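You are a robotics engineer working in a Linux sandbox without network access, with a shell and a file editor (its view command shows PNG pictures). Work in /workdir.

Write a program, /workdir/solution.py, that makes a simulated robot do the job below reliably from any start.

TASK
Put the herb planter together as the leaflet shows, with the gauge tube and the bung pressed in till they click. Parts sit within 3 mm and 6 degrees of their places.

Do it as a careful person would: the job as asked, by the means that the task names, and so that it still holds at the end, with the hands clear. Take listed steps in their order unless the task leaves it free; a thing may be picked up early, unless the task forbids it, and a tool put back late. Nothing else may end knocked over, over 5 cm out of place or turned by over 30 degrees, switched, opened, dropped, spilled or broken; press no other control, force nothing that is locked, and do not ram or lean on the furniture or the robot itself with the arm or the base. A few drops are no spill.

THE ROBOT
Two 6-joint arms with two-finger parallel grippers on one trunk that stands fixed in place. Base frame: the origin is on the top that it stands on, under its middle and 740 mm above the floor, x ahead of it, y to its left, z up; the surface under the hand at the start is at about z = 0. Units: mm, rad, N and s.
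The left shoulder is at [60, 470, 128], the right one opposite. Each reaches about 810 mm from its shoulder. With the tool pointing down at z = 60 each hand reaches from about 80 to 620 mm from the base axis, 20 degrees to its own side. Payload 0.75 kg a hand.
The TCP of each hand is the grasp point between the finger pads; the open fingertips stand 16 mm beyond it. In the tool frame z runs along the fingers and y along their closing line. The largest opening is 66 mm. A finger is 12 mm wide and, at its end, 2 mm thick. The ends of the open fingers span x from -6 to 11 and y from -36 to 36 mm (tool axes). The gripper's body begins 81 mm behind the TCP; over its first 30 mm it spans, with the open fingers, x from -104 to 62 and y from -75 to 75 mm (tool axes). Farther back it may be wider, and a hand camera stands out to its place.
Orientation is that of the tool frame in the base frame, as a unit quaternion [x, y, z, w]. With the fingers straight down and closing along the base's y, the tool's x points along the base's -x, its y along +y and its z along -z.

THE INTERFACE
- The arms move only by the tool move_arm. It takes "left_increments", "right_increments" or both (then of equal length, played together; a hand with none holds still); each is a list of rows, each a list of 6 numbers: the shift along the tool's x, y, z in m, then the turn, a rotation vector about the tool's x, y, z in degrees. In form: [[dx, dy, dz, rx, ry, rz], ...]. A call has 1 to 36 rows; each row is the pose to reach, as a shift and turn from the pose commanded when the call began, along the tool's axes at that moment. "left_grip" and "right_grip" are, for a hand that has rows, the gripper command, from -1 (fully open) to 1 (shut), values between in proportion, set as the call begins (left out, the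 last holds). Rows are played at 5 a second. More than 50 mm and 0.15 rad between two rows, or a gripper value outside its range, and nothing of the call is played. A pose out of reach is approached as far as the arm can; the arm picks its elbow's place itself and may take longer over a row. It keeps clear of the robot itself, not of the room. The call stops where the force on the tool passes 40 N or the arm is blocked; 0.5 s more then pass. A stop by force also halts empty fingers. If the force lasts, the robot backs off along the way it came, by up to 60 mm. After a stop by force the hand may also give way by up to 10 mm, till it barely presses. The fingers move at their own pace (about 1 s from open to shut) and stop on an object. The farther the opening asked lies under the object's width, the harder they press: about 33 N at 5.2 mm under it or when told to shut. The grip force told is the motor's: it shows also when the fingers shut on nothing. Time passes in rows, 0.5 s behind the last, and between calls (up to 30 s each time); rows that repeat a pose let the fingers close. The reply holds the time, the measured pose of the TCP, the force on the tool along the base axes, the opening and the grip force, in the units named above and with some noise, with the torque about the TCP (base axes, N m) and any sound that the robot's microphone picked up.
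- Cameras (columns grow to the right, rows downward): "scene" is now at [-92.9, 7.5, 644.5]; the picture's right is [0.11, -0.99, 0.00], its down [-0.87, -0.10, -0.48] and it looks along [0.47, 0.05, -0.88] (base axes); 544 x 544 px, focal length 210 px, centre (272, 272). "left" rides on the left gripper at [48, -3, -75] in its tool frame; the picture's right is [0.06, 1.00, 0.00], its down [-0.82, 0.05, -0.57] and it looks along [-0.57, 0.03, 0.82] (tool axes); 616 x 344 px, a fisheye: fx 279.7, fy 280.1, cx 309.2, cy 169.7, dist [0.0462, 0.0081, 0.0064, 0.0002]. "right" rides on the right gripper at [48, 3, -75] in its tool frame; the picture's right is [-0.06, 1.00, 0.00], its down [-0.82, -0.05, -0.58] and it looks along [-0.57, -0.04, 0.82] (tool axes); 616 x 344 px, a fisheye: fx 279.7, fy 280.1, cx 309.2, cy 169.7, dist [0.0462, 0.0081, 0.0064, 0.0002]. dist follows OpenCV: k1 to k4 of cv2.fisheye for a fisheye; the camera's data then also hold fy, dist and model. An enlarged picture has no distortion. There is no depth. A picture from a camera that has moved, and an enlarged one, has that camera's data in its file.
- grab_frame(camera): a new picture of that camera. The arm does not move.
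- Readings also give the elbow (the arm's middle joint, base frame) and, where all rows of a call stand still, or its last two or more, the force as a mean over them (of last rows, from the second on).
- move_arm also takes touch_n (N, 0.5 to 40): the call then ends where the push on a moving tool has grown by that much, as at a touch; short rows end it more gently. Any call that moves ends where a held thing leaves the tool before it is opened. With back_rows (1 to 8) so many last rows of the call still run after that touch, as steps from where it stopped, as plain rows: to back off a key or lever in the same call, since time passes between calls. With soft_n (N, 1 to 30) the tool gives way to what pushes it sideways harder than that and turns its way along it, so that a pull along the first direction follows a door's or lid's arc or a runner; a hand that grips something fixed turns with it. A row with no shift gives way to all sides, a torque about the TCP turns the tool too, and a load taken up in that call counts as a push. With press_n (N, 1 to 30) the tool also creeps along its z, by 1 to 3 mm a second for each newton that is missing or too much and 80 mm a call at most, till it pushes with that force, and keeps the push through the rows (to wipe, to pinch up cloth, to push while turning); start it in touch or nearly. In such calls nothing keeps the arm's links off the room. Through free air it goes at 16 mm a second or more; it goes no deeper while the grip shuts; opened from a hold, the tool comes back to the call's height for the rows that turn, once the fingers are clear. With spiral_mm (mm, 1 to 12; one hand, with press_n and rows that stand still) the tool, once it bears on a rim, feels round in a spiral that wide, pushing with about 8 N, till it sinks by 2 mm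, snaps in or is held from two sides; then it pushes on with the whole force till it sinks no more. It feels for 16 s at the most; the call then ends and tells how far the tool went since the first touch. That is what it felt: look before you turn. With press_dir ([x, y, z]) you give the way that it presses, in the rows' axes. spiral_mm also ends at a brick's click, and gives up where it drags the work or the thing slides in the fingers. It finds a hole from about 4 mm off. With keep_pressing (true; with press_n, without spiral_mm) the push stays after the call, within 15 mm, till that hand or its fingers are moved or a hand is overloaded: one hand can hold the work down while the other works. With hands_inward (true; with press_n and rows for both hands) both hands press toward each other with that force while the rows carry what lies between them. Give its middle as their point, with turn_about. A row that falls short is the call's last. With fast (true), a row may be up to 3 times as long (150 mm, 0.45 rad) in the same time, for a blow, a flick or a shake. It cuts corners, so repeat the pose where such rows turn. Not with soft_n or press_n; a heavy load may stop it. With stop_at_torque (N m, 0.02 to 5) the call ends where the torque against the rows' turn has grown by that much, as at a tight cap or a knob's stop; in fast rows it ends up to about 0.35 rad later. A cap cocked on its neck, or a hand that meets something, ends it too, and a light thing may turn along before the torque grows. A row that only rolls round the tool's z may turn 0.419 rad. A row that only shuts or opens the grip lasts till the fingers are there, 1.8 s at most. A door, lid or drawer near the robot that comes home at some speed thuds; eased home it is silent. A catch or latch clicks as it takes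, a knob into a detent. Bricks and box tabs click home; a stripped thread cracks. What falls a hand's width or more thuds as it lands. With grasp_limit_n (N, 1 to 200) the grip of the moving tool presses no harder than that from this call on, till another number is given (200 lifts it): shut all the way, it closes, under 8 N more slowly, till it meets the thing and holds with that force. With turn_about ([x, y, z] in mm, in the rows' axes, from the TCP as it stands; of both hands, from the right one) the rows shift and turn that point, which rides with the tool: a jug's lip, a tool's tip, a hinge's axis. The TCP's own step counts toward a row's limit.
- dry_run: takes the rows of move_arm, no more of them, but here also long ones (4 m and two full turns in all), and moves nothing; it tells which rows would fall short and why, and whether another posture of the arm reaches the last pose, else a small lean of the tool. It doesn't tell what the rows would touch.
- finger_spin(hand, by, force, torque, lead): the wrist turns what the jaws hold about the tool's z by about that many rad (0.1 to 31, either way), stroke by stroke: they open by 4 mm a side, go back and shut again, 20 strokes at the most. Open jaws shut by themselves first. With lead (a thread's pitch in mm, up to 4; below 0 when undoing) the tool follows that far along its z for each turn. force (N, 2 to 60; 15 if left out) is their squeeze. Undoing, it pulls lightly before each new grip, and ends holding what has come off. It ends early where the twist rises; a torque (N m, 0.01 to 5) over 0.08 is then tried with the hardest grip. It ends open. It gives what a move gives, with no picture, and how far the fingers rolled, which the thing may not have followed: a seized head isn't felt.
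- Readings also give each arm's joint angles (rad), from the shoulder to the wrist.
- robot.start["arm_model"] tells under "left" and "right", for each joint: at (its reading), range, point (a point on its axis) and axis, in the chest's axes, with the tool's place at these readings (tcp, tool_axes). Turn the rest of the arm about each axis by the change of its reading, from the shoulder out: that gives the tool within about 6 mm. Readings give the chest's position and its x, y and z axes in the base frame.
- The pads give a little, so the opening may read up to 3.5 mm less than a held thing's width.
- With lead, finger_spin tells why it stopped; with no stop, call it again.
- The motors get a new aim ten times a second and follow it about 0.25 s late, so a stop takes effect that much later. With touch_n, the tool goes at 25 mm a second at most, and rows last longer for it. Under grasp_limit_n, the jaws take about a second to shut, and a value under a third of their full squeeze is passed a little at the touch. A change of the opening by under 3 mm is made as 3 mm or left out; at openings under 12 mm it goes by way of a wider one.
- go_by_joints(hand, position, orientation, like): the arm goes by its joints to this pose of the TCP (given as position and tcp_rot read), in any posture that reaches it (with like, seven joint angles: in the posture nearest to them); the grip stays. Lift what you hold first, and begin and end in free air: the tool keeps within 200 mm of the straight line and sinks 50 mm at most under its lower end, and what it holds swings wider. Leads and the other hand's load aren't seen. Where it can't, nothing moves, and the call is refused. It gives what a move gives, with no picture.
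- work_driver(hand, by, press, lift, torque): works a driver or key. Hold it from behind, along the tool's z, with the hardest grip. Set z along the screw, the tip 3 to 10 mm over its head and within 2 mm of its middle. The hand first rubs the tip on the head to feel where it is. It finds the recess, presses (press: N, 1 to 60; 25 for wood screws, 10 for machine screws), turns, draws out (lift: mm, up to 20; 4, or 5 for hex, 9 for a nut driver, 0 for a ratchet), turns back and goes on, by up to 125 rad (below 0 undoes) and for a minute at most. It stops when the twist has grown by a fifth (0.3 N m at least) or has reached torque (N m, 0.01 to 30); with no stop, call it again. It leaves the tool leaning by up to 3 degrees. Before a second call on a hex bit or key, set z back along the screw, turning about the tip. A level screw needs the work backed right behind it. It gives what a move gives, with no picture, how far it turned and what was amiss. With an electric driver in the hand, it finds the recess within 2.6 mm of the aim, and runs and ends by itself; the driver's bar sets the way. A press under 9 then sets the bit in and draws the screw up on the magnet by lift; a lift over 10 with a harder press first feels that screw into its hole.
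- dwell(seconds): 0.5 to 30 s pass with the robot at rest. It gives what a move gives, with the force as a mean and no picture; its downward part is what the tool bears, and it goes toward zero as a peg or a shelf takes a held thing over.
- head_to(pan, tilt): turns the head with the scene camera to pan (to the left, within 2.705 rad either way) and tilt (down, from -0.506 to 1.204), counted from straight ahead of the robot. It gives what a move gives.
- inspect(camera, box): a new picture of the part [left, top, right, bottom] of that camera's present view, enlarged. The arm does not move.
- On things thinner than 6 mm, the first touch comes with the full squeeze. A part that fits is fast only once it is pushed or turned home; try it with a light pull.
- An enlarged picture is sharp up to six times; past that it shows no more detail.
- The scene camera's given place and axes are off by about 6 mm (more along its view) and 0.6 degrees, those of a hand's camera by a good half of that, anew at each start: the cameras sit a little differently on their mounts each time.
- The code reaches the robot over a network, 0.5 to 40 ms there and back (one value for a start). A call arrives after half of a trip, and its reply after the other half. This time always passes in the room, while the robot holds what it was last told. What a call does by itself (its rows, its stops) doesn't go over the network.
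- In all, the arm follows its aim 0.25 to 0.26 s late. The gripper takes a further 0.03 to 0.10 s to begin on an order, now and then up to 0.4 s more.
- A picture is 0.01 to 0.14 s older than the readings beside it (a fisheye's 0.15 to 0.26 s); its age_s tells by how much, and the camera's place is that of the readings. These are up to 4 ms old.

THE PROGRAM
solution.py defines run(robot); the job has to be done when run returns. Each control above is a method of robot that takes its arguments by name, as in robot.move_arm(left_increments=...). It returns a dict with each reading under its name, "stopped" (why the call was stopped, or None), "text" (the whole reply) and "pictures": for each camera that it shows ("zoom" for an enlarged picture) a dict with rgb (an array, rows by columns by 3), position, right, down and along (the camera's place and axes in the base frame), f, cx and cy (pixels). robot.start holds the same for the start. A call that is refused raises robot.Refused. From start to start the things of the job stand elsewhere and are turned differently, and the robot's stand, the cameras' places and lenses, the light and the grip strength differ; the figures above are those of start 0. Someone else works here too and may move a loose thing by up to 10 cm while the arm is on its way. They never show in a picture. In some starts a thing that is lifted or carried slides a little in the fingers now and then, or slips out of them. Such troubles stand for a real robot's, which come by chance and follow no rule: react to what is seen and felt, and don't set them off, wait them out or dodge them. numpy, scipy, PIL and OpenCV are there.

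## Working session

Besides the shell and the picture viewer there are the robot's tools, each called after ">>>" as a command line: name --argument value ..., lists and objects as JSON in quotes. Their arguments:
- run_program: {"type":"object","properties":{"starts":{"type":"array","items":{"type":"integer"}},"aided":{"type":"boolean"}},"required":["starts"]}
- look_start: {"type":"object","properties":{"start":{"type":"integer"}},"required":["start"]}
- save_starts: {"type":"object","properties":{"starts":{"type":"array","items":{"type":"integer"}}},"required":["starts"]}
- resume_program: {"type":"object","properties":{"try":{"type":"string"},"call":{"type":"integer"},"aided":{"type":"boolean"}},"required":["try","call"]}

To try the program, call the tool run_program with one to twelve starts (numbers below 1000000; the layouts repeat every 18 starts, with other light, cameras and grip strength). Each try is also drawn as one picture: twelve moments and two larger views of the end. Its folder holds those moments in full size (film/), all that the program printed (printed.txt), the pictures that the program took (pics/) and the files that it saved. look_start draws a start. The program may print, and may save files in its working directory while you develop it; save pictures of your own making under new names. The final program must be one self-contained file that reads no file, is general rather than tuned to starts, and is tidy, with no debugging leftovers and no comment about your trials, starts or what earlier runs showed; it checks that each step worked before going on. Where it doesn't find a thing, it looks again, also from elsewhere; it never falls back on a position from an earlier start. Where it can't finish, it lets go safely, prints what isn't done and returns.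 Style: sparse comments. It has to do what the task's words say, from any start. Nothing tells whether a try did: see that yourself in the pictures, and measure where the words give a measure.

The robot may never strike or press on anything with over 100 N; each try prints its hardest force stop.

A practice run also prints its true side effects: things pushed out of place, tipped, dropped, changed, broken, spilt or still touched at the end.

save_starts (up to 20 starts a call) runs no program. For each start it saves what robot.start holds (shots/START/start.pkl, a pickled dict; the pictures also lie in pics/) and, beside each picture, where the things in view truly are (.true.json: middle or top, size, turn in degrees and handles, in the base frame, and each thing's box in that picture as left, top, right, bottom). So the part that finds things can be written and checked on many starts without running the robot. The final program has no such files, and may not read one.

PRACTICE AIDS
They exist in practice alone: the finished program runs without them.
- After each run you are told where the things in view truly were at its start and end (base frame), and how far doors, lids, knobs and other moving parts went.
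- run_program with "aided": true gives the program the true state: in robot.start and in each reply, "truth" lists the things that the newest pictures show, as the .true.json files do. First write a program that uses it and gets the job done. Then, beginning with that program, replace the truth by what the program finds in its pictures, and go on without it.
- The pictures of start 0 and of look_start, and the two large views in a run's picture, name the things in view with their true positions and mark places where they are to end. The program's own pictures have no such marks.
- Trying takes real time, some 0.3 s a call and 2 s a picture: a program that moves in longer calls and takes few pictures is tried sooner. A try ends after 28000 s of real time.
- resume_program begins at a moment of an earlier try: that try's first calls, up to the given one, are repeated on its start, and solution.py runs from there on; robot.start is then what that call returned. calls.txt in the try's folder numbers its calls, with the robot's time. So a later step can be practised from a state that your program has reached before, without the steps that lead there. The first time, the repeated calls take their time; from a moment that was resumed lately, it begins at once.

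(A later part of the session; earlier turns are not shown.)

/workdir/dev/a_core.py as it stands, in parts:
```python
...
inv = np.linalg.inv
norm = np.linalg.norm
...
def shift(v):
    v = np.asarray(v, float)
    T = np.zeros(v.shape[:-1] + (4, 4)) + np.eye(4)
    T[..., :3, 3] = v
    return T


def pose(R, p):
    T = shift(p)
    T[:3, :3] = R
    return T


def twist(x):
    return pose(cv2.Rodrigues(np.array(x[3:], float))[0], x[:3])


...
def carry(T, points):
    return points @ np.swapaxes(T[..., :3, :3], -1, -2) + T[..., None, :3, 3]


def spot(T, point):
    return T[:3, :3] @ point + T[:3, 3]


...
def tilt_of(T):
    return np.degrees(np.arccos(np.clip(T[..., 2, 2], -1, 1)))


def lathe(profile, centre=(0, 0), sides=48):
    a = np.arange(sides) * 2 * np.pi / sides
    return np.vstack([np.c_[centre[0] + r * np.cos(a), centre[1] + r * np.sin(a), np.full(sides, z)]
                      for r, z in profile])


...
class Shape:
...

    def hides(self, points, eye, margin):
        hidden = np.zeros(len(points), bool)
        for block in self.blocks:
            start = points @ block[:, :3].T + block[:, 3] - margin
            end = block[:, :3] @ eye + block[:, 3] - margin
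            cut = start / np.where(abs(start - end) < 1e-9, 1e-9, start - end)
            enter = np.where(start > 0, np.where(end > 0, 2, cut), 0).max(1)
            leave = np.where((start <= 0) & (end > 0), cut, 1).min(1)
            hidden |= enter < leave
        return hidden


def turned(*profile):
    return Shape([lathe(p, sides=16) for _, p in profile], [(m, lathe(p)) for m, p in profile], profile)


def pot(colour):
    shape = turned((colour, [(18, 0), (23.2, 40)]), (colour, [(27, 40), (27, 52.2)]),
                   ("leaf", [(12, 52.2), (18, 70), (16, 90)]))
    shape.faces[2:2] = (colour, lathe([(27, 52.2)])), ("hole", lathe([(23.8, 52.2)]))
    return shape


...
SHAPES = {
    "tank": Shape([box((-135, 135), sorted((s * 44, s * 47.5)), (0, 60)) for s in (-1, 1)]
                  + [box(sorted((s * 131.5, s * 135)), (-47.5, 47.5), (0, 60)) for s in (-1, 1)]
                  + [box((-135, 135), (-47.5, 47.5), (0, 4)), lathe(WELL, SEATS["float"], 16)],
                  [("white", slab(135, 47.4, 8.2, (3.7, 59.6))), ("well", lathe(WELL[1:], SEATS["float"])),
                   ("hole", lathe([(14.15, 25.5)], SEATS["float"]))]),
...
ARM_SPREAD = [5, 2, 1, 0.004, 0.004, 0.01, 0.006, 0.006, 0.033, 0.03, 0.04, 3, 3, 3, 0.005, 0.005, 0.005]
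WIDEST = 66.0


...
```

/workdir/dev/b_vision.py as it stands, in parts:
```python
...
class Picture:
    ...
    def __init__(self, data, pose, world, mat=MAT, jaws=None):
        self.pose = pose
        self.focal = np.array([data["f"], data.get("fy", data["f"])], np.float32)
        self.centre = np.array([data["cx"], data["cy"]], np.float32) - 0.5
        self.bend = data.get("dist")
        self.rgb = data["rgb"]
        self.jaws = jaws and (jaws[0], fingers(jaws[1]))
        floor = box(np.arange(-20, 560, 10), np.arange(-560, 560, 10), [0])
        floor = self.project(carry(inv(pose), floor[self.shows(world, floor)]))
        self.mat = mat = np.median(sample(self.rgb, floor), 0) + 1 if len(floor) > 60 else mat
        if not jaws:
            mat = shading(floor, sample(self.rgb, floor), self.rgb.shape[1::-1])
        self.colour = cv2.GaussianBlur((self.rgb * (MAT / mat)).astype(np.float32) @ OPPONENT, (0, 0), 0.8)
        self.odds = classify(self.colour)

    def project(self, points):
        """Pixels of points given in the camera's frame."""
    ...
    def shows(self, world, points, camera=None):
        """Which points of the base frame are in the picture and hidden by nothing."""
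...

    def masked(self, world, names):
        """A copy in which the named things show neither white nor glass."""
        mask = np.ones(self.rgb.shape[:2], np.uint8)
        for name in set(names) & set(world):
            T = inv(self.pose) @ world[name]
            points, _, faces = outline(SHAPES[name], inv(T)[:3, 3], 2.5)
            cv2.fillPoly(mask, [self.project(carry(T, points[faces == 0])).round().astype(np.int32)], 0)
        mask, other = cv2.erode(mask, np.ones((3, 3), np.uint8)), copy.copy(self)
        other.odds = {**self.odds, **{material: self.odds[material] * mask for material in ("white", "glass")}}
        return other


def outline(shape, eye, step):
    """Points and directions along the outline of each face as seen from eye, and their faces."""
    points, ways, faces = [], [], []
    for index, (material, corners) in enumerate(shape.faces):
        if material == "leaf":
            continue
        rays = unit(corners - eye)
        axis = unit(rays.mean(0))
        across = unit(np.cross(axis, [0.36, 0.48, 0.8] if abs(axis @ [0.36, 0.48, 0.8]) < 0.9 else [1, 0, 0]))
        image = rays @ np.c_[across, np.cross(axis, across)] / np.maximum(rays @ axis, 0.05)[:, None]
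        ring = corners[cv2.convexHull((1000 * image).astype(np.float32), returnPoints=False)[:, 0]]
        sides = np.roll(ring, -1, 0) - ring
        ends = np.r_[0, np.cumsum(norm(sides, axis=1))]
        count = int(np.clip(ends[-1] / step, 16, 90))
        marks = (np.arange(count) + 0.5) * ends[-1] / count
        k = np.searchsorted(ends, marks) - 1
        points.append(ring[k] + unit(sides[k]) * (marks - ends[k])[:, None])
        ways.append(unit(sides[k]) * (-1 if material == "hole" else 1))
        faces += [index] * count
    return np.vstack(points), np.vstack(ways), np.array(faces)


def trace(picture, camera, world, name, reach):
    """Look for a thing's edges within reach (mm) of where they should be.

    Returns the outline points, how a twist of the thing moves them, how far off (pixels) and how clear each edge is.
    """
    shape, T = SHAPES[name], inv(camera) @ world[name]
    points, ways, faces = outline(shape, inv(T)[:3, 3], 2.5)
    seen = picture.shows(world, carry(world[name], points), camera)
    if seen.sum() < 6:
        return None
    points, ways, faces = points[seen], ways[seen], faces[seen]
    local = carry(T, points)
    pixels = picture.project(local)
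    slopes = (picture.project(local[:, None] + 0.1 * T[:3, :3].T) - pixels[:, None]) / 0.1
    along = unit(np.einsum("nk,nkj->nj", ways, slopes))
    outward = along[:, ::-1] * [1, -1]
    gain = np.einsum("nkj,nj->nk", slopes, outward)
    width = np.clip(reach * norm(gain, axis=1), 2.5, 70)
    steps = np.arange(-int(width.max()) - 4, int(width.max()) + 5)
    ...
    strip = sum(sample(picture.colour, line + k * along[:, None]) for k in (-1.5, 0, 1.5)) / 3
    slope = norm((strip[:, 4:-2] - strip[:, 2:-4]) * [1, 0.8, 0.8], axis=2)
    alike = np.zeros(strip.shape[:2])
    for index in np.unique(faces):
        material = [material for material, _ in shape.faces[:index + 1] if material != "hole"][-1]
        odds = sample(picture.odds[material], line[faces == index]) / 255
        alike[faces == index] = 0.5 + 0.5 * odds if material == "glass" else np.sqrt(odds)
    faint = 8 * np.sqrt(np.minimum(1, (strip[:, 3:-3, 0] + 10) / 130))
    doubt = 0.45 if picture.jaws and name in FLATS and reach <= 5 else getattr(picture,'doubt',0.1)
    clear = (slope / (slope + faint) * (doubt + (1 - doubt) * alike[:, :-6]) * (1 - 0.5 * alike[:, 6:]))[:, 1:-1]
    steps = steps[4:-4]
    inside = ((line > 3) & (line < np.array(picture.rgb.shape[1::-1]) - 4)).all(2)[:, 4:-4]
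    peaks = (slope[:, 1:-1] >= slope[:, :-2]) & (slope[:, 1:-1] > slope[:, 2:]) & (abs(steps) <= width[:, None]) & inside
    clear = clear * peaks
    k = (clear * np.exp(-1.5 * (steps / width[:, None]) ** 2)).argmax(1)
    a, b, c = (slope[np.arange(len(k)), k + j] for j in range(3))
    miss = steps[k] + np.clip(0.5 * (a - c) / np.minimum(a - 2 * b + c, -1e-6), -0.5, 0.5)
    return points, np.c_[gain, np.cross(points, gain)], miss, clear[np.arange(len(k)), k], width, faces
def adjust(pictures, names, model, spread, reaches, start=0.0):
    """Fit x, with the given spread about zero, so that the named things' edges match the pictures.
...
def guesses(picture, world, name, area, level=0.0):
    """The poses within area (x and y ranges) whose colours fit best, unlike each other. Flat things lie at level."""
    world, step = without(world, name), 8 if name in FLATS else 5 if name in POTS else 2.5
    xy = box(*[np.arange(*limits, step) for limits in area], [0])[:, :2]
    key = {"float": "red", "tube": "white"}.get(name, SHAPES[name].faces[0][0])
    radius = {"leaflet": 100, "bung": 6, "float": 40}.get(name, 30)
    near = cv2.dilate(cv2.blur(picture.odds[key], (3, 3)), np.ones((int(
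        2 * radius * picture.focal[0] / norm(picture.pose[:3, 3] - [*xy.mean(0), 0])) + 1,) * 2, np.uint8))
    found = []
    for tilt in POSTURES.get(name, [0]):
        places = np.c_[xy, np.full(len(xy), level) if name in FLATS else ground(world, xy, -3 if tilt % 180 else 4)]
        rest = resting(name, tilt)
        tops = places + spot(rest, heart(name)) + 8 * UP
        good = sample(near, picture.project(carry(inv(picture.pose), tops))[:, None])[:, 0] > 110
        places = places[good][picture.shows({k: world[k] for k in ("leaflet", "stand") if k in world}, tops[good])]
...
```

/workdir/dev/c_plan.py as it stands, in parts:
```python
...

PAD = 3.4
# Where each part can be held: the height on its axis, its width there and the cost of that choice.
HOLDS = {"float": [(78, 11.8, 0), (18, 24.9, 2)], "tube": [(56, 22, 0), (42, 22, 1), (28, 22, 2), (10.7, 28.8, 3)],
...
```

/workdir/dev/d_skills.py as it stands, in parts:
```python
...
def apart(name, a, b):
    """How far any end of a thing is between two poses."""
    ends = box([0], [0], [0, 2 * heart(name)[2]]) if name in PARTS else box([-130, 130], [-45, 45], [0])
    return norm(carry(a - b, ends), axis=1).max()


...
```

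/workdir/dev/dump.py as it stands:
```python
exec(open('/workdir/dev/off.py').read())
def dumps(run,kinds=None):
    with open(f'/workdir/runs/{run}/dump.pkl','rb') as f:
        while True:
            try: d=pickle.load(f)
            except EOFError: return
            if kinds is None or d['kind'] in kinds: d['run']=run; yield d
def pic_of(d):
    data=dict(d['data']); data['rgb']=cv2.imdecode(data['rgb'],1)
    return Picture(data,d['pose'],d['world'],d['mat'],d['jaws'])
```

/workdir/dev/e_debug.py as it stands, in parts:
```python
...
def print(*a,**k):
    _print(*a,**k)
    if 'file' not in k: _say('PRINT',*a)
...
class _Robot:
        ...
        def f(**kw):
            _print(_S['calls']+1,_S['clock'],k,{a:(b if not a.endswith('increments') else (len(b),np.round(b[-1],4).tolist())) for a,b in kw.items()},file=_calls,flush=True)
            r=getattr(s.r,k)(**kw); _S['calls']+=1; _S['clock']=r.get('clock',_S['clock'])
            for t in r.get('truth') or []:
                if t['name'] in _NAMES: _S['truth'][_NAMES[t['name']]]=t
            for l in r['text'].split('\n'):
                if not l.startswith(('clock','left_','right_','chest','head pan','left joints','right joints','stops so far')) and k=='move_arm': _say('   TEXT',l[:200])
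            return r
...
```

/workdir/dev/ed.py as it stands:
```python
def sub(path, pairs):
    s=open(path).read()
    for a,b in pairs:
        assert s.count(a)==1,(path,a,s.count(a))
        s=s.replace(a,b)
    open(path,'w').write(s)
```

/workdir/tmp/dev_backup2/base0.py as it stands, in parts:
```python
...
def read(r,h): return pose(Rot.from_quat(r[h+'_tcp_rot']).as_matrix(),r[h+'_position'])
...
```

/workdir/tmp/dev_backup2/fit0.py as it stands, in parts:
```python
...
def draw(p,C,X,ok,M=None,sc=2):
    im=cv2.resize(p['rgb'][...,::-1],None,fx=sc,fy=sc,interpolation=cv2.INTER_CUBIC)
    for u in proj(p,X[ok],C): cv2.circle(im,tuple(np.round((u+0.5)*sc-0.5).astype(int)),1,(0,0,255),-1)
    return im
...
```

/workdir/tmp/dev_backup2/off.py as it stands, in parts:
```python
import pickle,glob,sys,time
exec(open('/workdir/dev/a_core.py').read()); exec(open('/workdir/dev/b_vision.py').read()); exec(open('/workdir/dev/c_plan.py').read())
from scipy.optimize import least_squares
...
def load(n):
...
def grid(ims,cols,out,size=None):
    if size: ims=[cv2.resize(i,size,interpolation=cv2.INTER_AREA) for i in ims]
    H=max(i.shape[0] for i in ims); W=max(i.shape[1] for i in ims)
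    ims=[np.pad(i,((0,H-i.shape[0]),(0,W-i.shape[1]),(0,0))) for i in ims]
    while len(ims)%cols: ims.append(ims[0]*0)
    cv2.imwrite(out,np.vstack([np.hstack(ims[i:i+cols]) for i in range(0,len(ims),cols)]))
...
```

View /workdir/tmp/m.png

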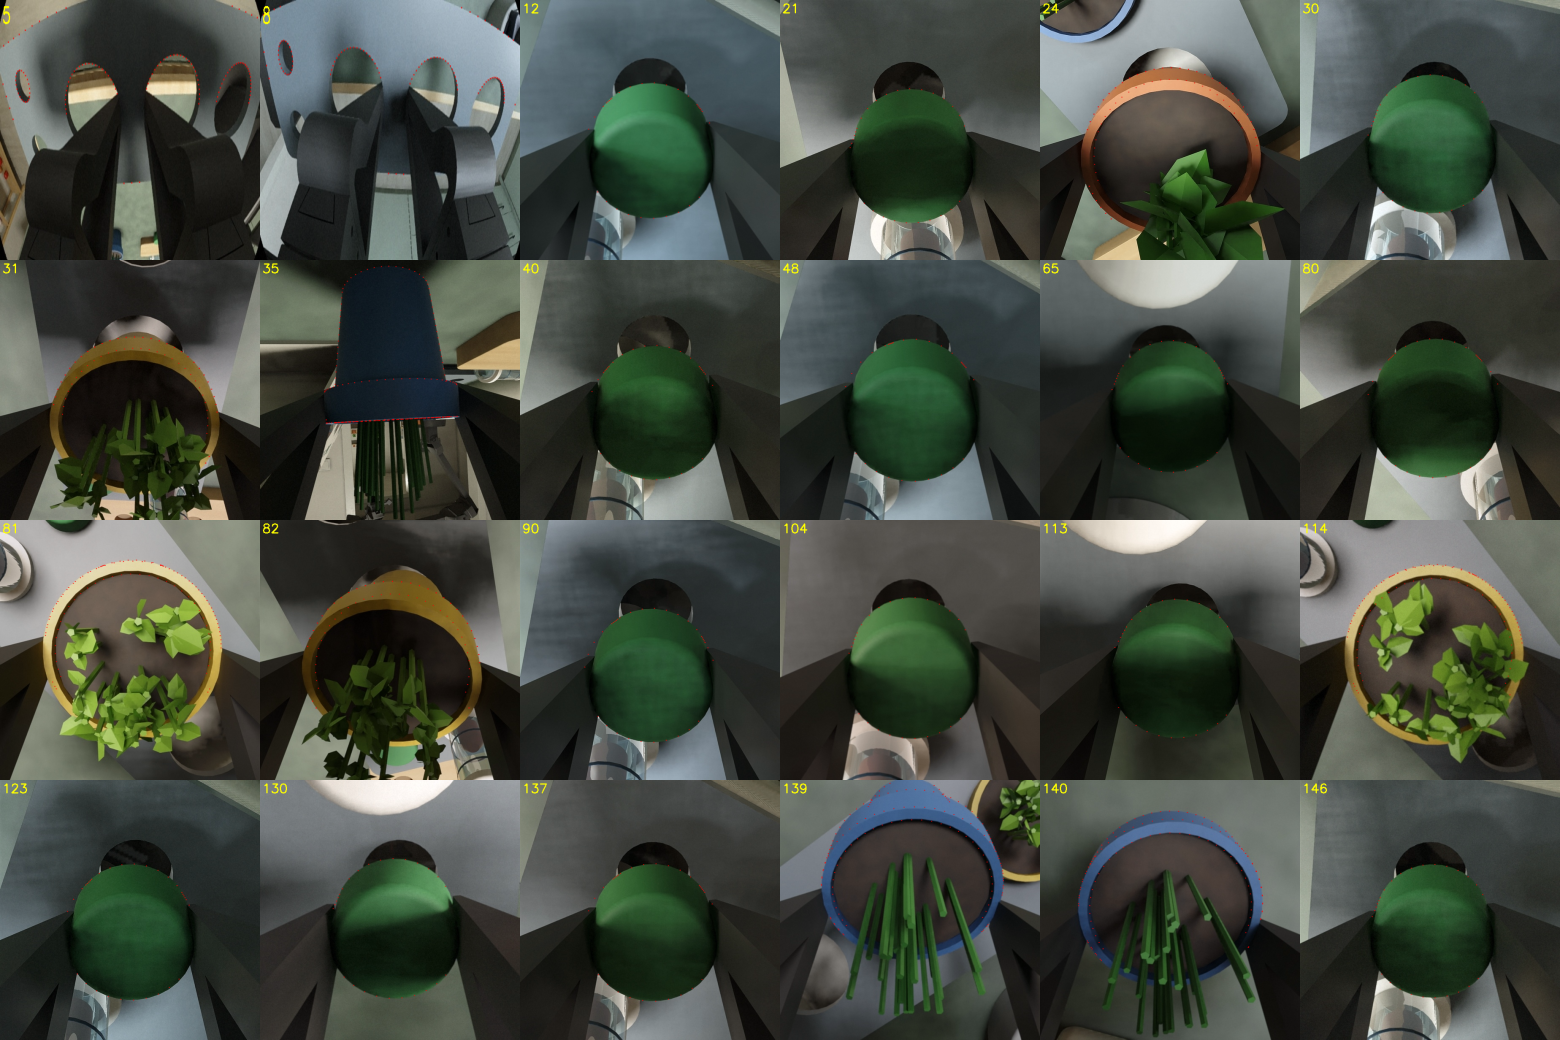

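```bash
cd /workdir && python3 - <<'EOF'
import sys; sys.path.insert(0,'dev')
from ed import sub
s=open('dev/b_vision.py').read()
a=s.index('    def masked(self'); b=s.index('def outline(')
s=s[:a]+'''    def silhouette(self, name, T, material):
        """A mask of where a thing at T shows this material."""
        shape, T, mask = SHAPES[name], inv(self.pose) @ T, np.zeros(self.rgb.shape[:2], np.uint8)
        points, _, faces = outline(shape, inv(T)[:3, 3], 2.5)
        pixels = self.project(carry(T, points)).round().astype(np.int32)
        for index in np.unique(faces):
            cv2.fillPoly(mask, [pixels[faces == index]], int(shape.faces[index][0] == material))
        return mask

    def overlap(self, name, T):
        """How well a thing at T covers the pixels of its telling colour, and no others."""
        mask, odds = self.silhouette(name, T, telling(name)), self.odds[telling(name)]
        common = cv2.sumElems(odds * mask)[0]
        return common / (cv2.sumElems(odds)[0] + 255 * cv2.countNonZero(mask) - common + 1)

    def masked(self, world, names):
        """A copy in which the named things show neither white nor glass."""
        taken = sum((self.silhouette(name, world[name], SHAPES[name].faces[0][0]) for name in set(names) & set(world)), 0)
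        free, other = cv2.erode(np.uint8(taken == 0), np.ones((3, 3), np.uint8)), copy.copy(self)
        other.odds = {**self.odds, **{material: self.odds[material] * free for material in ("white", "glass")}}
        return other


def telling(name):
    return {"float": "red", "tube": "white"}.get(name, SHAPES[name].faces[0][0])


'''+s[b:]
open('dev/b_vision.py','w').write(s)
sub('dev/b_vision.py',[('''    key = {"float": "red", "tube": "white"}.get(name, SHAPES[name].faces[0][0])
''',''),("cv2.blur(picture.odds[key], (3, 3))","cv2.blur(picture.odds[telling(name)], (3, 3))")])
EOF
cat > dev/h3.py <<'EOF'
exec(open('/workdir/dev/dump.py').read())
exec(open('/workdir/dev/d_skills.py').read())
H=pickle.load(open('tmp/held.pkl','rb'))
def fits(picture, world, name, T):
    pads = picture.pose @ picture.jaws[0] @ shift([PAD, 0, 8])
    def fit(start, spread):
        def model(x):
            return [picture.pose], {**world, name: pads @ twist(start + x) @ inv(pads) @ T}
        x, support = adjust([picture], [name], model, (spread, 0.3, spread, 0.005, spread / 25 - 0.045, 0.005), (5, 3, 2, 1.5, 1))
        S=model(x)[1][name]
        return support[0, name][0], picture.overlap(name,S), start+x, S
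    starts = product(((0, 0), (0, 5), (0, 10), (5, 3), (-5, 3)), (0, 0.2, -0.2, 0.4, -0.4, 0.6, -0.6))
    return [fit(np.zeros(6), 1.5)]+[fit(np.array([x, 0, z, 0, lean, 0]), 3 if lean else 1.5) for (x, z), lean in starts]
if __name__=='__main__':
    out=[]
    for k,d in enumerate(H):
        p=pic_of(d); p.doubt=float(sys.argv[1]); out.append(fits(p,d['world'],d['name'],d['T0']))
    pickle.dump(out,open(f'tmp/fits{sys.argv[1]}.pkl','wb'))
EOF
(python3 dev/h3.py 0.1 & python3 dev/h3.py 0.45; wait)
cat > dev/h4.py <<'EOF'
exec(open('/workdir/dev/dump.py').read())
exec(open('/workdir/dev/d_skills.py').read())
H=pickle.load(open('tmp/held.pkl','rb'))
for db in('0.1','0.45'):
  F=pickle.load(open(f'tmp/fits{db}.pkl','rb')); print('doubt',db)
  for k,(d,fs) in enumerate(zip(H,F)):
    n=d['name']; t=d['truth'][n]; sc=[f[0]*f[1] for f in fs]; j=int(np.argmax(sc)); f=fs[j]
    if sc[j]>1.06*sc[0] and apart(n,f[3],fs[0][3])>1.5 or abs(tilt_of(fs[0][3])-t['tilt'])>3.5:
        print(k,d['run'][-2:],n,'first %.2f %.2f'%fs[0][:2],'best %.2f %.2f'%f[:2],'ratio %.2f'%(sc[j]/sc[0]),(f[2]*[1,1,1,57,57,57])[[0,2,4]].round(1),f"tilt {tilt_of(f[3]):.0f}/{t['tilt']}")
EOF
python3 dev/h4.py
```

```text
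doubt 0.1
12 41 bung first 0.86 0.91 best 1.00 0.92 ratio 1.17 [  2.3  -1.1 -10. ] tilt 10/0
21 42 bung first 0.85 0.88 best 1.00 0.89 ratio 1.18 [ 1.5 -1.8 -8.6] tilt 9/1
22 42 cress first 0.86 0.31 best 0.85 0.33 ratio 1.06 [ 0.2  0.7 -5.1] tilt 6/1
23 42 chive first 0.72 0.72 best 0.77 0.74 ratio 1.09 [ 0.3  0.1 -2.4] tilt 2/0
30 45 bung first 0.92 0.90 best 1.00 0.91 ratio 1.09 [ 2.4 -1.9 -6.8] tilt 7/0
40 40 bung first 0.89 0.85 best 0.99 0.85 ratio 1.11 [ 1.5 -0.9 -8.7] tilt 9/1
48 43 bung first 0.85 0.91 best 0.98 0.92 ratio 1.17 [  2.5  -2.  -11.3] tilt 11/0
65 46 bung first 0.82 0.86 best 1.00 0.86 ratio 1.22 [  2.5  -1.3 -10.7] tilt 11/0
69 46 basil first 0.53 0.33 best 0.60 0.35 ratio 1.17 [  1.    1.4 -13.3] tilt 13/1
80 37 bung first 0.84 0.87 best 1.00 0.88 ratio 1.19 [  1.8  -0.7 -10.4] tilt 10/0
81 37 cress first 0.50 0.28 best 0.51 0.30 ratio 1.08 [-2.3  3.1 10. ] tilt 10/3
82 37 cress first 0.51 0.65 best 0.60 0.74 ratio 1.34 [-1.1  0.1  7.5] tilt 8/9
90 38 bung first 0.90 0.90 best 0.99 0.91 ratio 1.11 [ 1.5 -1.5 -9.9] tilt 10/0
104 47 bung first 0.90 0.84 best 1.00 0.84 ratio 1.11 [ 1.9 -1.8 -7.2] tilt 7/0
113 48 bung first 0.87 0.85 best 0.97 0.85 ratio 1.11 [ 1.5 -1.4 -6.5] tilt 6/0
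114 48 cress first 0.45 0.27 best 0.61 0.36 ratio 1.78 [  1.3   1.8 -17.9] tilt 18/0
116 48 basil first 0.38 0.26 best 0.76 0.37 ratio 2.81 [  0.3   1.9 -25.6] tilt 26/1
123 49 bung first 0.87 0.87 best 0.99 0.87 ratio 1.14 [ 2.  -1.3 -8.3] tilt 8/0
137 51 bung first 0.86 0.87 best 0.99 0.86 ratio 1.16 [ 1.2 -0.7 -6.8] tilt 7/1
139 51 chive first 0.43 0.30 best 0.69 0.82 ratio 4.38 [ 5.4  5.2 28.8] tilt 29/30
140 51 chive first 0.64 0.54 best 0.77 0.76 ratio 1.72 [ 2.4  1.6 19.1] tilt 19/22
146 52 bung first 0.88 0.87 best 0.98 0.87 ratio 1.12 [ 1.4 -1.7 -6.9] tilt 7/0
155 53 bung first 0.86 0.87 best 0.99 0.87 ratio 1.16 [ 1.6 -1.  -7.6] tilt 8/1
170 53 bung first 0.83 0.88 best 0.99 0.89 ratio 1.19 [ 1.8 -1.3 -9.5] tilt 10/0
doubt 0.45
12 41 bung first 0.86 0.91 best 1.00 0.92 ratio 1.17 [  2.3  -1.1 -10. ] tilt 10/0
21 42 bung first 0.85 0.88 best 1.00 0.89 ratio 1.18 [ 1.5 -1.8 -8.7] tilt 9/1
22 42 cress first 0.89 0.31 best 0.88 0.33 ratio 1.06 [-1.3  1.9 -9.9] tilt 11/1
23 42 chive first 0.74 0.72 best 0.79 0.75 ratio 1.11 [ 0.3  0.1 -1.5] tilt 2/0
30 45 bung first 0.92 0.90 best 1.00 0.91 ratio 1.09 [ 2.4 -1.9 -6.8] tilt 7/0
40 40 bung first 0.89 0.85 best 0.99 0.85 ratio 1.11 [ 1.4 -0.9 -8.6] tilt 9/1
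48 43 bung first 0.85 0.91 best 0.98 0.92 ratio 1.17 [  2.5  -2.  -11.3] tilt 11/0
57 44 bung first 0.90 0.85 best 0.95 0.85 ratio 1.06 [  2.9  -0.8 -19.1] tilt 19/1
65 46 bung first 0.82 0.86 best 1.00 0.86 ratio 1.22 [  2.5  -1.3 -10.7] tilt 11/0
69 46 basil first 0.57 0.33 best 0.89 0.33 ratio 1.54 [0.  0.4 0.1] tilt 1/1
80 37 bung first 0.84 0.87 best 1.00 0.88 ratio 1.19 [  1.8  -0.7 -10.4] tilt 10/0
81 37 cress first 0.53 0.28 best 0.88 0.27 ratio 1.65 [1.  1.6 0.2] tilt 0/3
82 37 cress first 0.54 0.60 best 0.60 0.74 ratio 1.37 [-1.1  0.1  7.5] tilt 8/9
90 38 bung first 0.90 0.90 best 0.99 0.91 ratio 1.11 [ 1.5 -1.5 -9.9] tilt 10/0
104 47 bung first 0.90 0.84 best 1.00 0.84 ratio 1.11 [ 1.9 -1.8 -7.2] tilt 7/0
113 48 bung first 0.87 0.85 best 0.97 0.85 ratio 1.12 [ 1.6 -1.4 -6.6] tilt 7/0
114 48 cress first 0.51 0.26 best 0.88 0.33 ratio 2.18 [-0.1  1.3  0.3] tilt 0/0
116 48 basil first 0.78 0.32 best 0.81 0.36 ratio 1.18 [  0.    2.1 -24.9] tilt 25/1
123 49 bung first 0.87 0.87 best 0.99 0.87 ratio 1.14 [ 2.  -1.3 -8.3] tilt 8/0
137 51 bung first 0.86 0.87 best 0.99 0.86 ratio 1.16 [ 1.1 -0.7 -6.8] tilt 7/1
139 51 chive first 0.46 0.30 best 0.68 0.82 ratio 4.08 [ 5.4  5.2 28.7] tilt 29/30
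140 51 chive first 0.69 0.54 best 0.78 0.76 ratio 1.58 [ 2.4  1.5 19. ] tilt 19/22
155 53 bung first 0.85 0.87 best 0.99 0.87 ratio 1.18 [ 1.6 -1.  -7.7] tilt 8/1
170 53 bung first 0.83 0.88 best 0.97 0.89 ratio 1.17 [ 1.5 -1.1 -8.4] tilt 8/0
```

```bash
cd /workdir && cat > dev/h5.py <<'EOF'
exec(open('/workdir/dev/dump.py').read())
H=pickle.load(open('tmp/held.pkl','rb')); F=pickle.load(open('tmp/fits0.45.pkl','rb'))
ims=[]
B=[(d,f) for d,f in zip(H,F) if d['name']=='bung']
lean=lambda d: np.degrees(np.arctan2(*(inv(d['pose']@d['jaws'][0])@d['T0'])[[0,2],2]*[1,-1]))
print([round(lean(d)) for d,_ in B])
sel=sorted(B,key=lambda e:lean(e[0])); sel=sel[:3]+sel[10:12]+sel[-3:]
for d,f in sel:
    p=pic_of(d); p.rgb=(255*(p.rgb/255.)**0.6).astype(np.uint8); im=draw(p,{**d['world'],'bung':f[0][3]},['bung'],sc=2)
    c=p.project(spot(inv(p.pose)@f[0][3],np.array([0,0,12.])))*2; x,y=c.astype(int); im=np.pad(im,((300,300),(300,300),(0,0)))[y:y+600,x:x+600]; ims.append(im)
grid(ims,4,'tmp/m.png',(400,400))
EOF
python3 dev/h5.py
```

```text
[-5, -54, -5, 0, -5, -50, -5, -54, -10, -50, 0, -50, -5, -55, -5, -15, 0, 0, -95, 40, -5, 0, -5, 0, 40, -5, 0, 40, -5]
```

View /workdir/tmp/m.png

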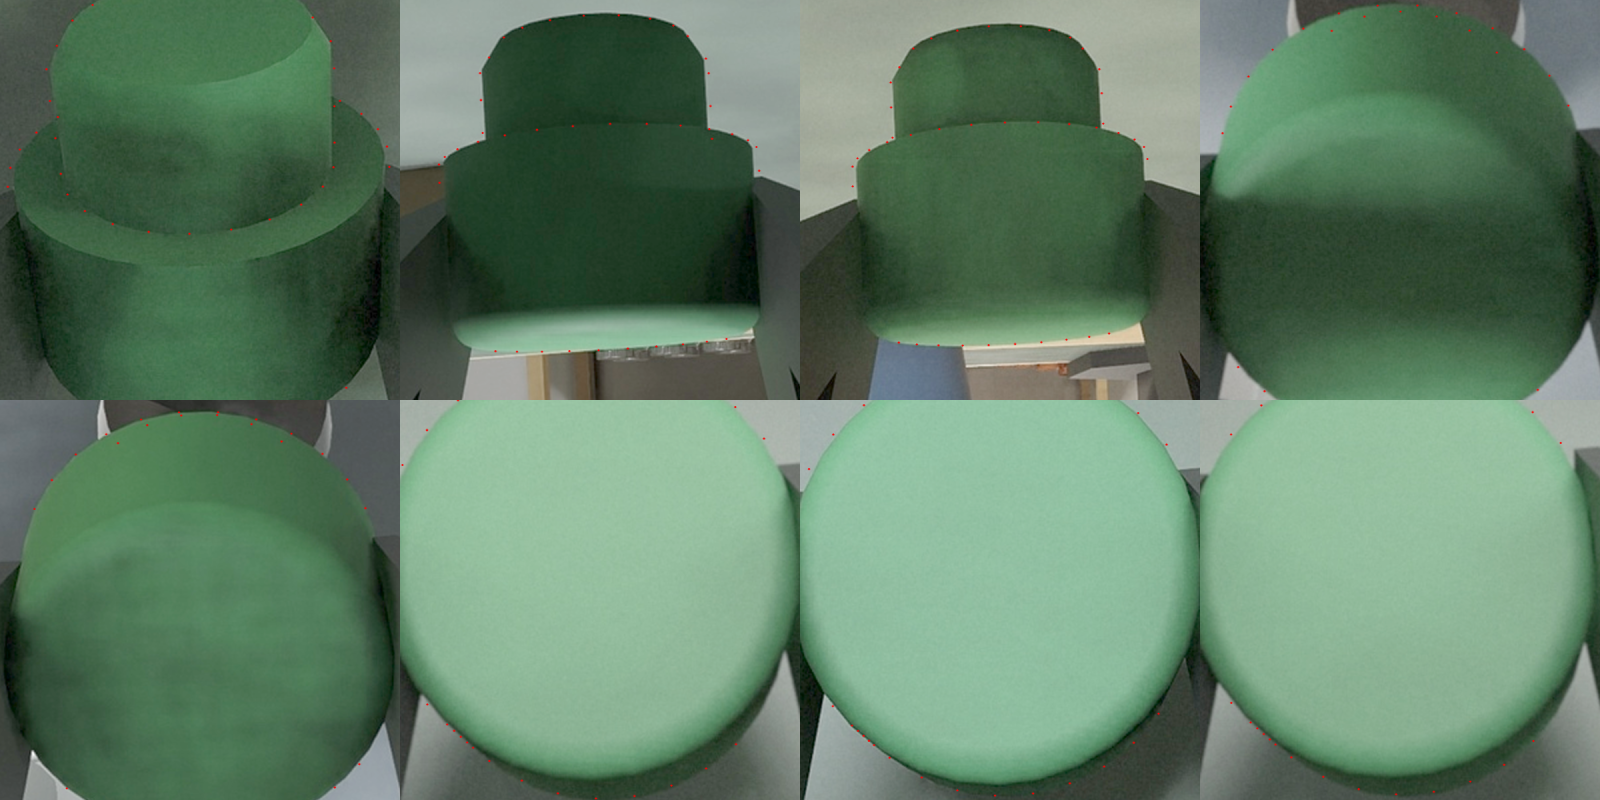

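```bash
cd /workdir && python3 - <<'EOF'
import sys; sys.path.insert(0,'dev')
from ed import sub
sub('dev/a_core.py',[('''    def hides(self, points, eye, margin):
        hidden = np.zeros(len(points), bool)
        for block in self.blocks:
''','''    def hides(self, points, eye, margin, own=-1):
        """Which points lie behind a block other than their own."""
        hidden = np.zeros(len(points), bool)
        for index, block in enumerate(self.blocks):
'''),("            hidden |= enter < leave\n","            hidden |= (enter < leave) & (own != index)\n"),
('''    shape.faces[2:2] = (colour, lathe([(27, 52.2)])), ("hole", lathe([(23.8, 52.2)]))''','''    shape.faces += (colour, lathe([(27, 52.2)])), ("hole", lathe([(23.8, 52.2)]))''')])
sub('dev/b_vision.py',[('''    seen = picture.shows(world, carry(world[name], points), camera)
''','''    seen = picture.shows(world, carry(world[name], points), camera)
    if shape.profile:
        seen &= (faces >= len(shape.blocks)) | ~shape.hides(points, inv(T)[:3, 3], 0.3, faces)
''')])
EOF
cat > dev/h6.py <<'EOF'
exec(open('/workdir/dev/h3.py').read().split("if __name__")[0])
B=[(d,pic_of(d)) for d in H if d['name']=='bung']
for prof in [(7.5,8.9,12.4,11.1,21.7,22.9),(7.3,8.7,12.1,10.8,21.7,22.9),(7.3,8.7,12.0,10.6,21.5,23.0),(7.2,8.6,11.9,10.5,21.5,23.0),(7.3,8.7,12.1,10.6,21.3,23.0)]:
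    a,b,c,e,z1,z2=prof
    SHAPES['bung']=turned(("green", [(a, 0), (b, 2), (b, 9.1)]), ("green", [(c, 9.1), (c, z1), (e, z2)])); X=[]
    for d,p in B:
        pads=p.pose@p.jaws[0]@shift([PAD,0,8]); p.doubt=0.45
        model=lambda x:([p.pose],{**d['world'],'bung':pads@twist(x)@inv(pads)@d['T0']})
        x,s=adjust([p],['bung'],model,(3,.3,3,.005,.075,.005),(5,3,2,1.5,1,0.6)); X.append([s[0,'bung'][0],x[0],x[2],x[4]*57])
    print(prof,np.mean(X,0),np.std(X,0))
EOF
python3 dev/h6.py
```

```text
(7.5, 8.9, 12.4, 11.1, 21.7, 22.9) [ 0.94  0.23 -0.17 -0.74] [0.08 0.49 0.81 0.63]
(7.3, 8.7, 12.1, 10.8, 21.7, 22.9) [ 0.96  0.89 -1.59 -0.26] [0.04 0.61 1.09 0.78]
(7.3, 8.7, 12.0, 10.6, 21.5, 23.0) [ 0.97  1.23 -2.27 -0.44] [0.03 0.75 1.44 0.78]
(7.2, 8.6, 11.9, 10.5, 21.5, 23.0) [ 0.97  1.49 -2.81 -0.32] [0.04 0.79 1.5  0.78]
(7.3, 8.7, 12.1, 10.6, 21.3, 23.0) [ 0.96  1.13 -2.08 -0.79] [0.04 0.72 1.4  0.81]
```

```bash
cd /workdir && python3 - <<'EOF'
import sys; sys.path.insert(0,'dev')
from ed import sub
sub('dev/b_vision.py',[("else getattr(picture,'doubt',0.1)\n","else picture.doubt\n"),
('''        self.rgb = data["rgb"]
''','''        self.rgb, self.doubt = data["rgb"], 0.1
''')])
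sub('dev/a_core.py',[("WIDEST = 66.0\n","WIDEST, PAD = 66.0, 3.4\n")])
sub('dev/c_plan.py',[("PAD = 3.4\n","")])
open('dev/b_vision.py','a').write('''

def in_fingers(picture, world, name):
    """The (support, pose) of a held thing, which may have slid or swung between the jaws."""
    picture, pads = copy.copy(picture), picture.pose @ picture.jaws[0] @ shift([PAD, 0, 8])
    picture.doubt = 0.45

    def fit(along, down, lean):
        start = np.array([along, 0, down, 0, lean, 0])

        def model(x):
            return [picture.pose], {**world, name: pads @ twist(start + x) @ inv(pads) @ world[name]}

        spread = (3, 0.3, 3, 0.005, 0.075, 0.005) if lean else (1.5, 0.3, 1.5, 0.005, 0.015, 0.005)
        x, support = adjust([picture], [name], model, spread, (5, 3, 2, 1.5, 1))
        support, T = support[0, name][0], model(x)[1][name]
        trust = (1 - 0.1 * bool(lean) - 0.1 * min(1, abs(lean + x[4]) / 0.2)) * (1 - 0.01 * norm((start + x)[:3]))
        return support * picture.overlap(name, T) * trust, support, T

    slides = (0, 0), (0, 2), (0, 5), (0, 10), (4, 2), (-4, 2), (0, -4)
    return max((fit(*slide, lean) for slide in slides for lean in (0, 0.15, -0.15, 0.35, -0.35, 0.55, -0.55)),
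               key=lambda found: found[0])[1:]
''')
EOF
cat > dev/h3.py <<'EOF'
exec(open('/workdir/dev/dump.py').read())
exec(open('/workdir/dev/d_skills.py').read())
H=pickle.load(open('tmp/held.pkl','rb')); part=int(sys.argv[1]); rng=np.random.default_rng(part); R=[]
for k,d in list(enumerate(H))[part::2]:
    n=d['name']; p=pic_of(d); t=d['truth'][n]; w=d['world']; s,T=in_fingers(p,{**w,n:d['T0']},n)
    pads=p.pose@p.jaws[0]@shift([PAD,0,8]); lean=np.degrees(np.arctan2(*(inv(pads)@T)[[0,2],2]*[1,-1]))
    if s<0.6 or apart(n,T,d['T0'])>2.5 or abs(tilt_of(T)-t['tilt'])>3.5: print(k,d['run'][-2:],n,f"sup {s:.2f} moved {apart(n,T,d['T0']):.1f} tilt {tilt_of(T):.0f}/{t['tilt']} lean {lean:.0f}")
    for kind in(0,1):
        x=np.array([rng.normal()*1.5,0,rng.uniform(3,8),0,0,0]) if kind==0 else np.array([rng.normal()*2,0,rng.uniform(0,5),0,rng.choice([-1,1])*rng.uniform(0.08,0.55),0])
        s2,T2=in_fingers(p,{**w,n:pads@inv(twist(x))@inv(pads)@T},n)
        R.append((n,kind,lean,k,x[4],s2,norm((T2-T)[:2,3]),apart(n,T2,T)))
pickle.dump(R,open(f'tmp/pert{part}.pkl','wb'))
EOF
(python3 dev/h3.py 0 & python3 dev/h3.py 1; wait)
cat > dev/h7.py <<'EOF'
import pickle,numpy as np
R=sum((pickle.load(open(f'tmp/pert{k}.pkl','rb')) for k in(0,1)),[])
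for n in('float','deck','tube','bung','pot'):
    for kind in(0,1):
        r=[e for e in R if (e[0]==n or n=='pot' and e[0] in('cress','chive','basil')) and e[1]==kind]
        print(n,kind,len(r),'foot err median %.1f'%np.median([e[6] for e in r]),'bad:',[f'{e[3]}(l{e[2]:.0f} p{e[4]*57:.0f} s{e[5]:.2f}) {e[6]:.0f}' for e in r if e[6]>(3.5 if n in('pot','deck','float') else 1.8)])
EOF
python3 dev/h7.py
```

```text
5 40 deck sup 0.88 moved 4.6 tilt 0/0 lean 0
35 40 chive sup 0.79 moved 3.3 tilt 1/0 lean -55
81 37 cress sup 0.89 moved 11.6 tilt 11/3 lean 9
139 51 chive sup 0.71 moved 31.5 tilt 29/30 lean -9
147 52 cress sup 0.81 moved 6.3 tilt 1/1 lean 2
8 41 deck sup 0.93 moved 4.2 tilt 0/0 lean 0
16 42 float sup 0.93 moved 3.3 tilt 1/0 lean 59
24 42 basil sup 0.78 moved 4.1 tilt 1/1 lean 1
52 44 float sup 1.00 moved 3.5 tilt 1/1 lean 49
82 37 cress sup 0.62 moved 5.2 tilt 7/9 lean -7
140 51 chive sup 0.78 moved 19.0 tilt 19/22 lean 0
156 36 float sup 0.95 moved 3.6 tilt 1/3 lean -64
158 36 deck sup 0.95 moved 4.5 tilt 1/1 lean -0
float 0 29 foot err median 0.1 bad: []
float 1 29 foot err median 0.1 bad: []
deck 0 26 foot err median 0.0 bad: []
deck 1 26 foot err median 0.0 bad: []
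tube 0 32 foot err median 0.1 bad: []
tube 1 32 foot err median 0.0 bad: ['37(l-95 p-26 s0.53) 4']
bung 0 29 foot err median 0.1 bad: []
bung 1 29 foot err median 1.1 bad: ['12(l-5 p30 s0.88) 5', '48(l-5 p14 s0.96) 2', '122(l40 p-21 s0.97) 7', '130(l0 p20 s0.90) 2', '57(l-9 p31 s0.91) 5', '65(l0 p29 s0.86) 5', '123(l-5 p18 s0.95) 3', '137(l-5 p31 s0.92) 6', '169(l40 p12 s0.95) 2']
pot 0 58 foot err median 0.3 bad: []
pot 1 58 foot err median 0.3 bad: ['22(l35 p-23 s0.88) 4', '50(l19 p15 s0.77) 12', '114(l20 p29 s0.66) 21', '116(l19 p14 s0.76) 11', '15(l2 p12 s0.76) 10', '59(l35 p-15 s1.00) 6', '81(l9 p-6 s0.55) 27']
```

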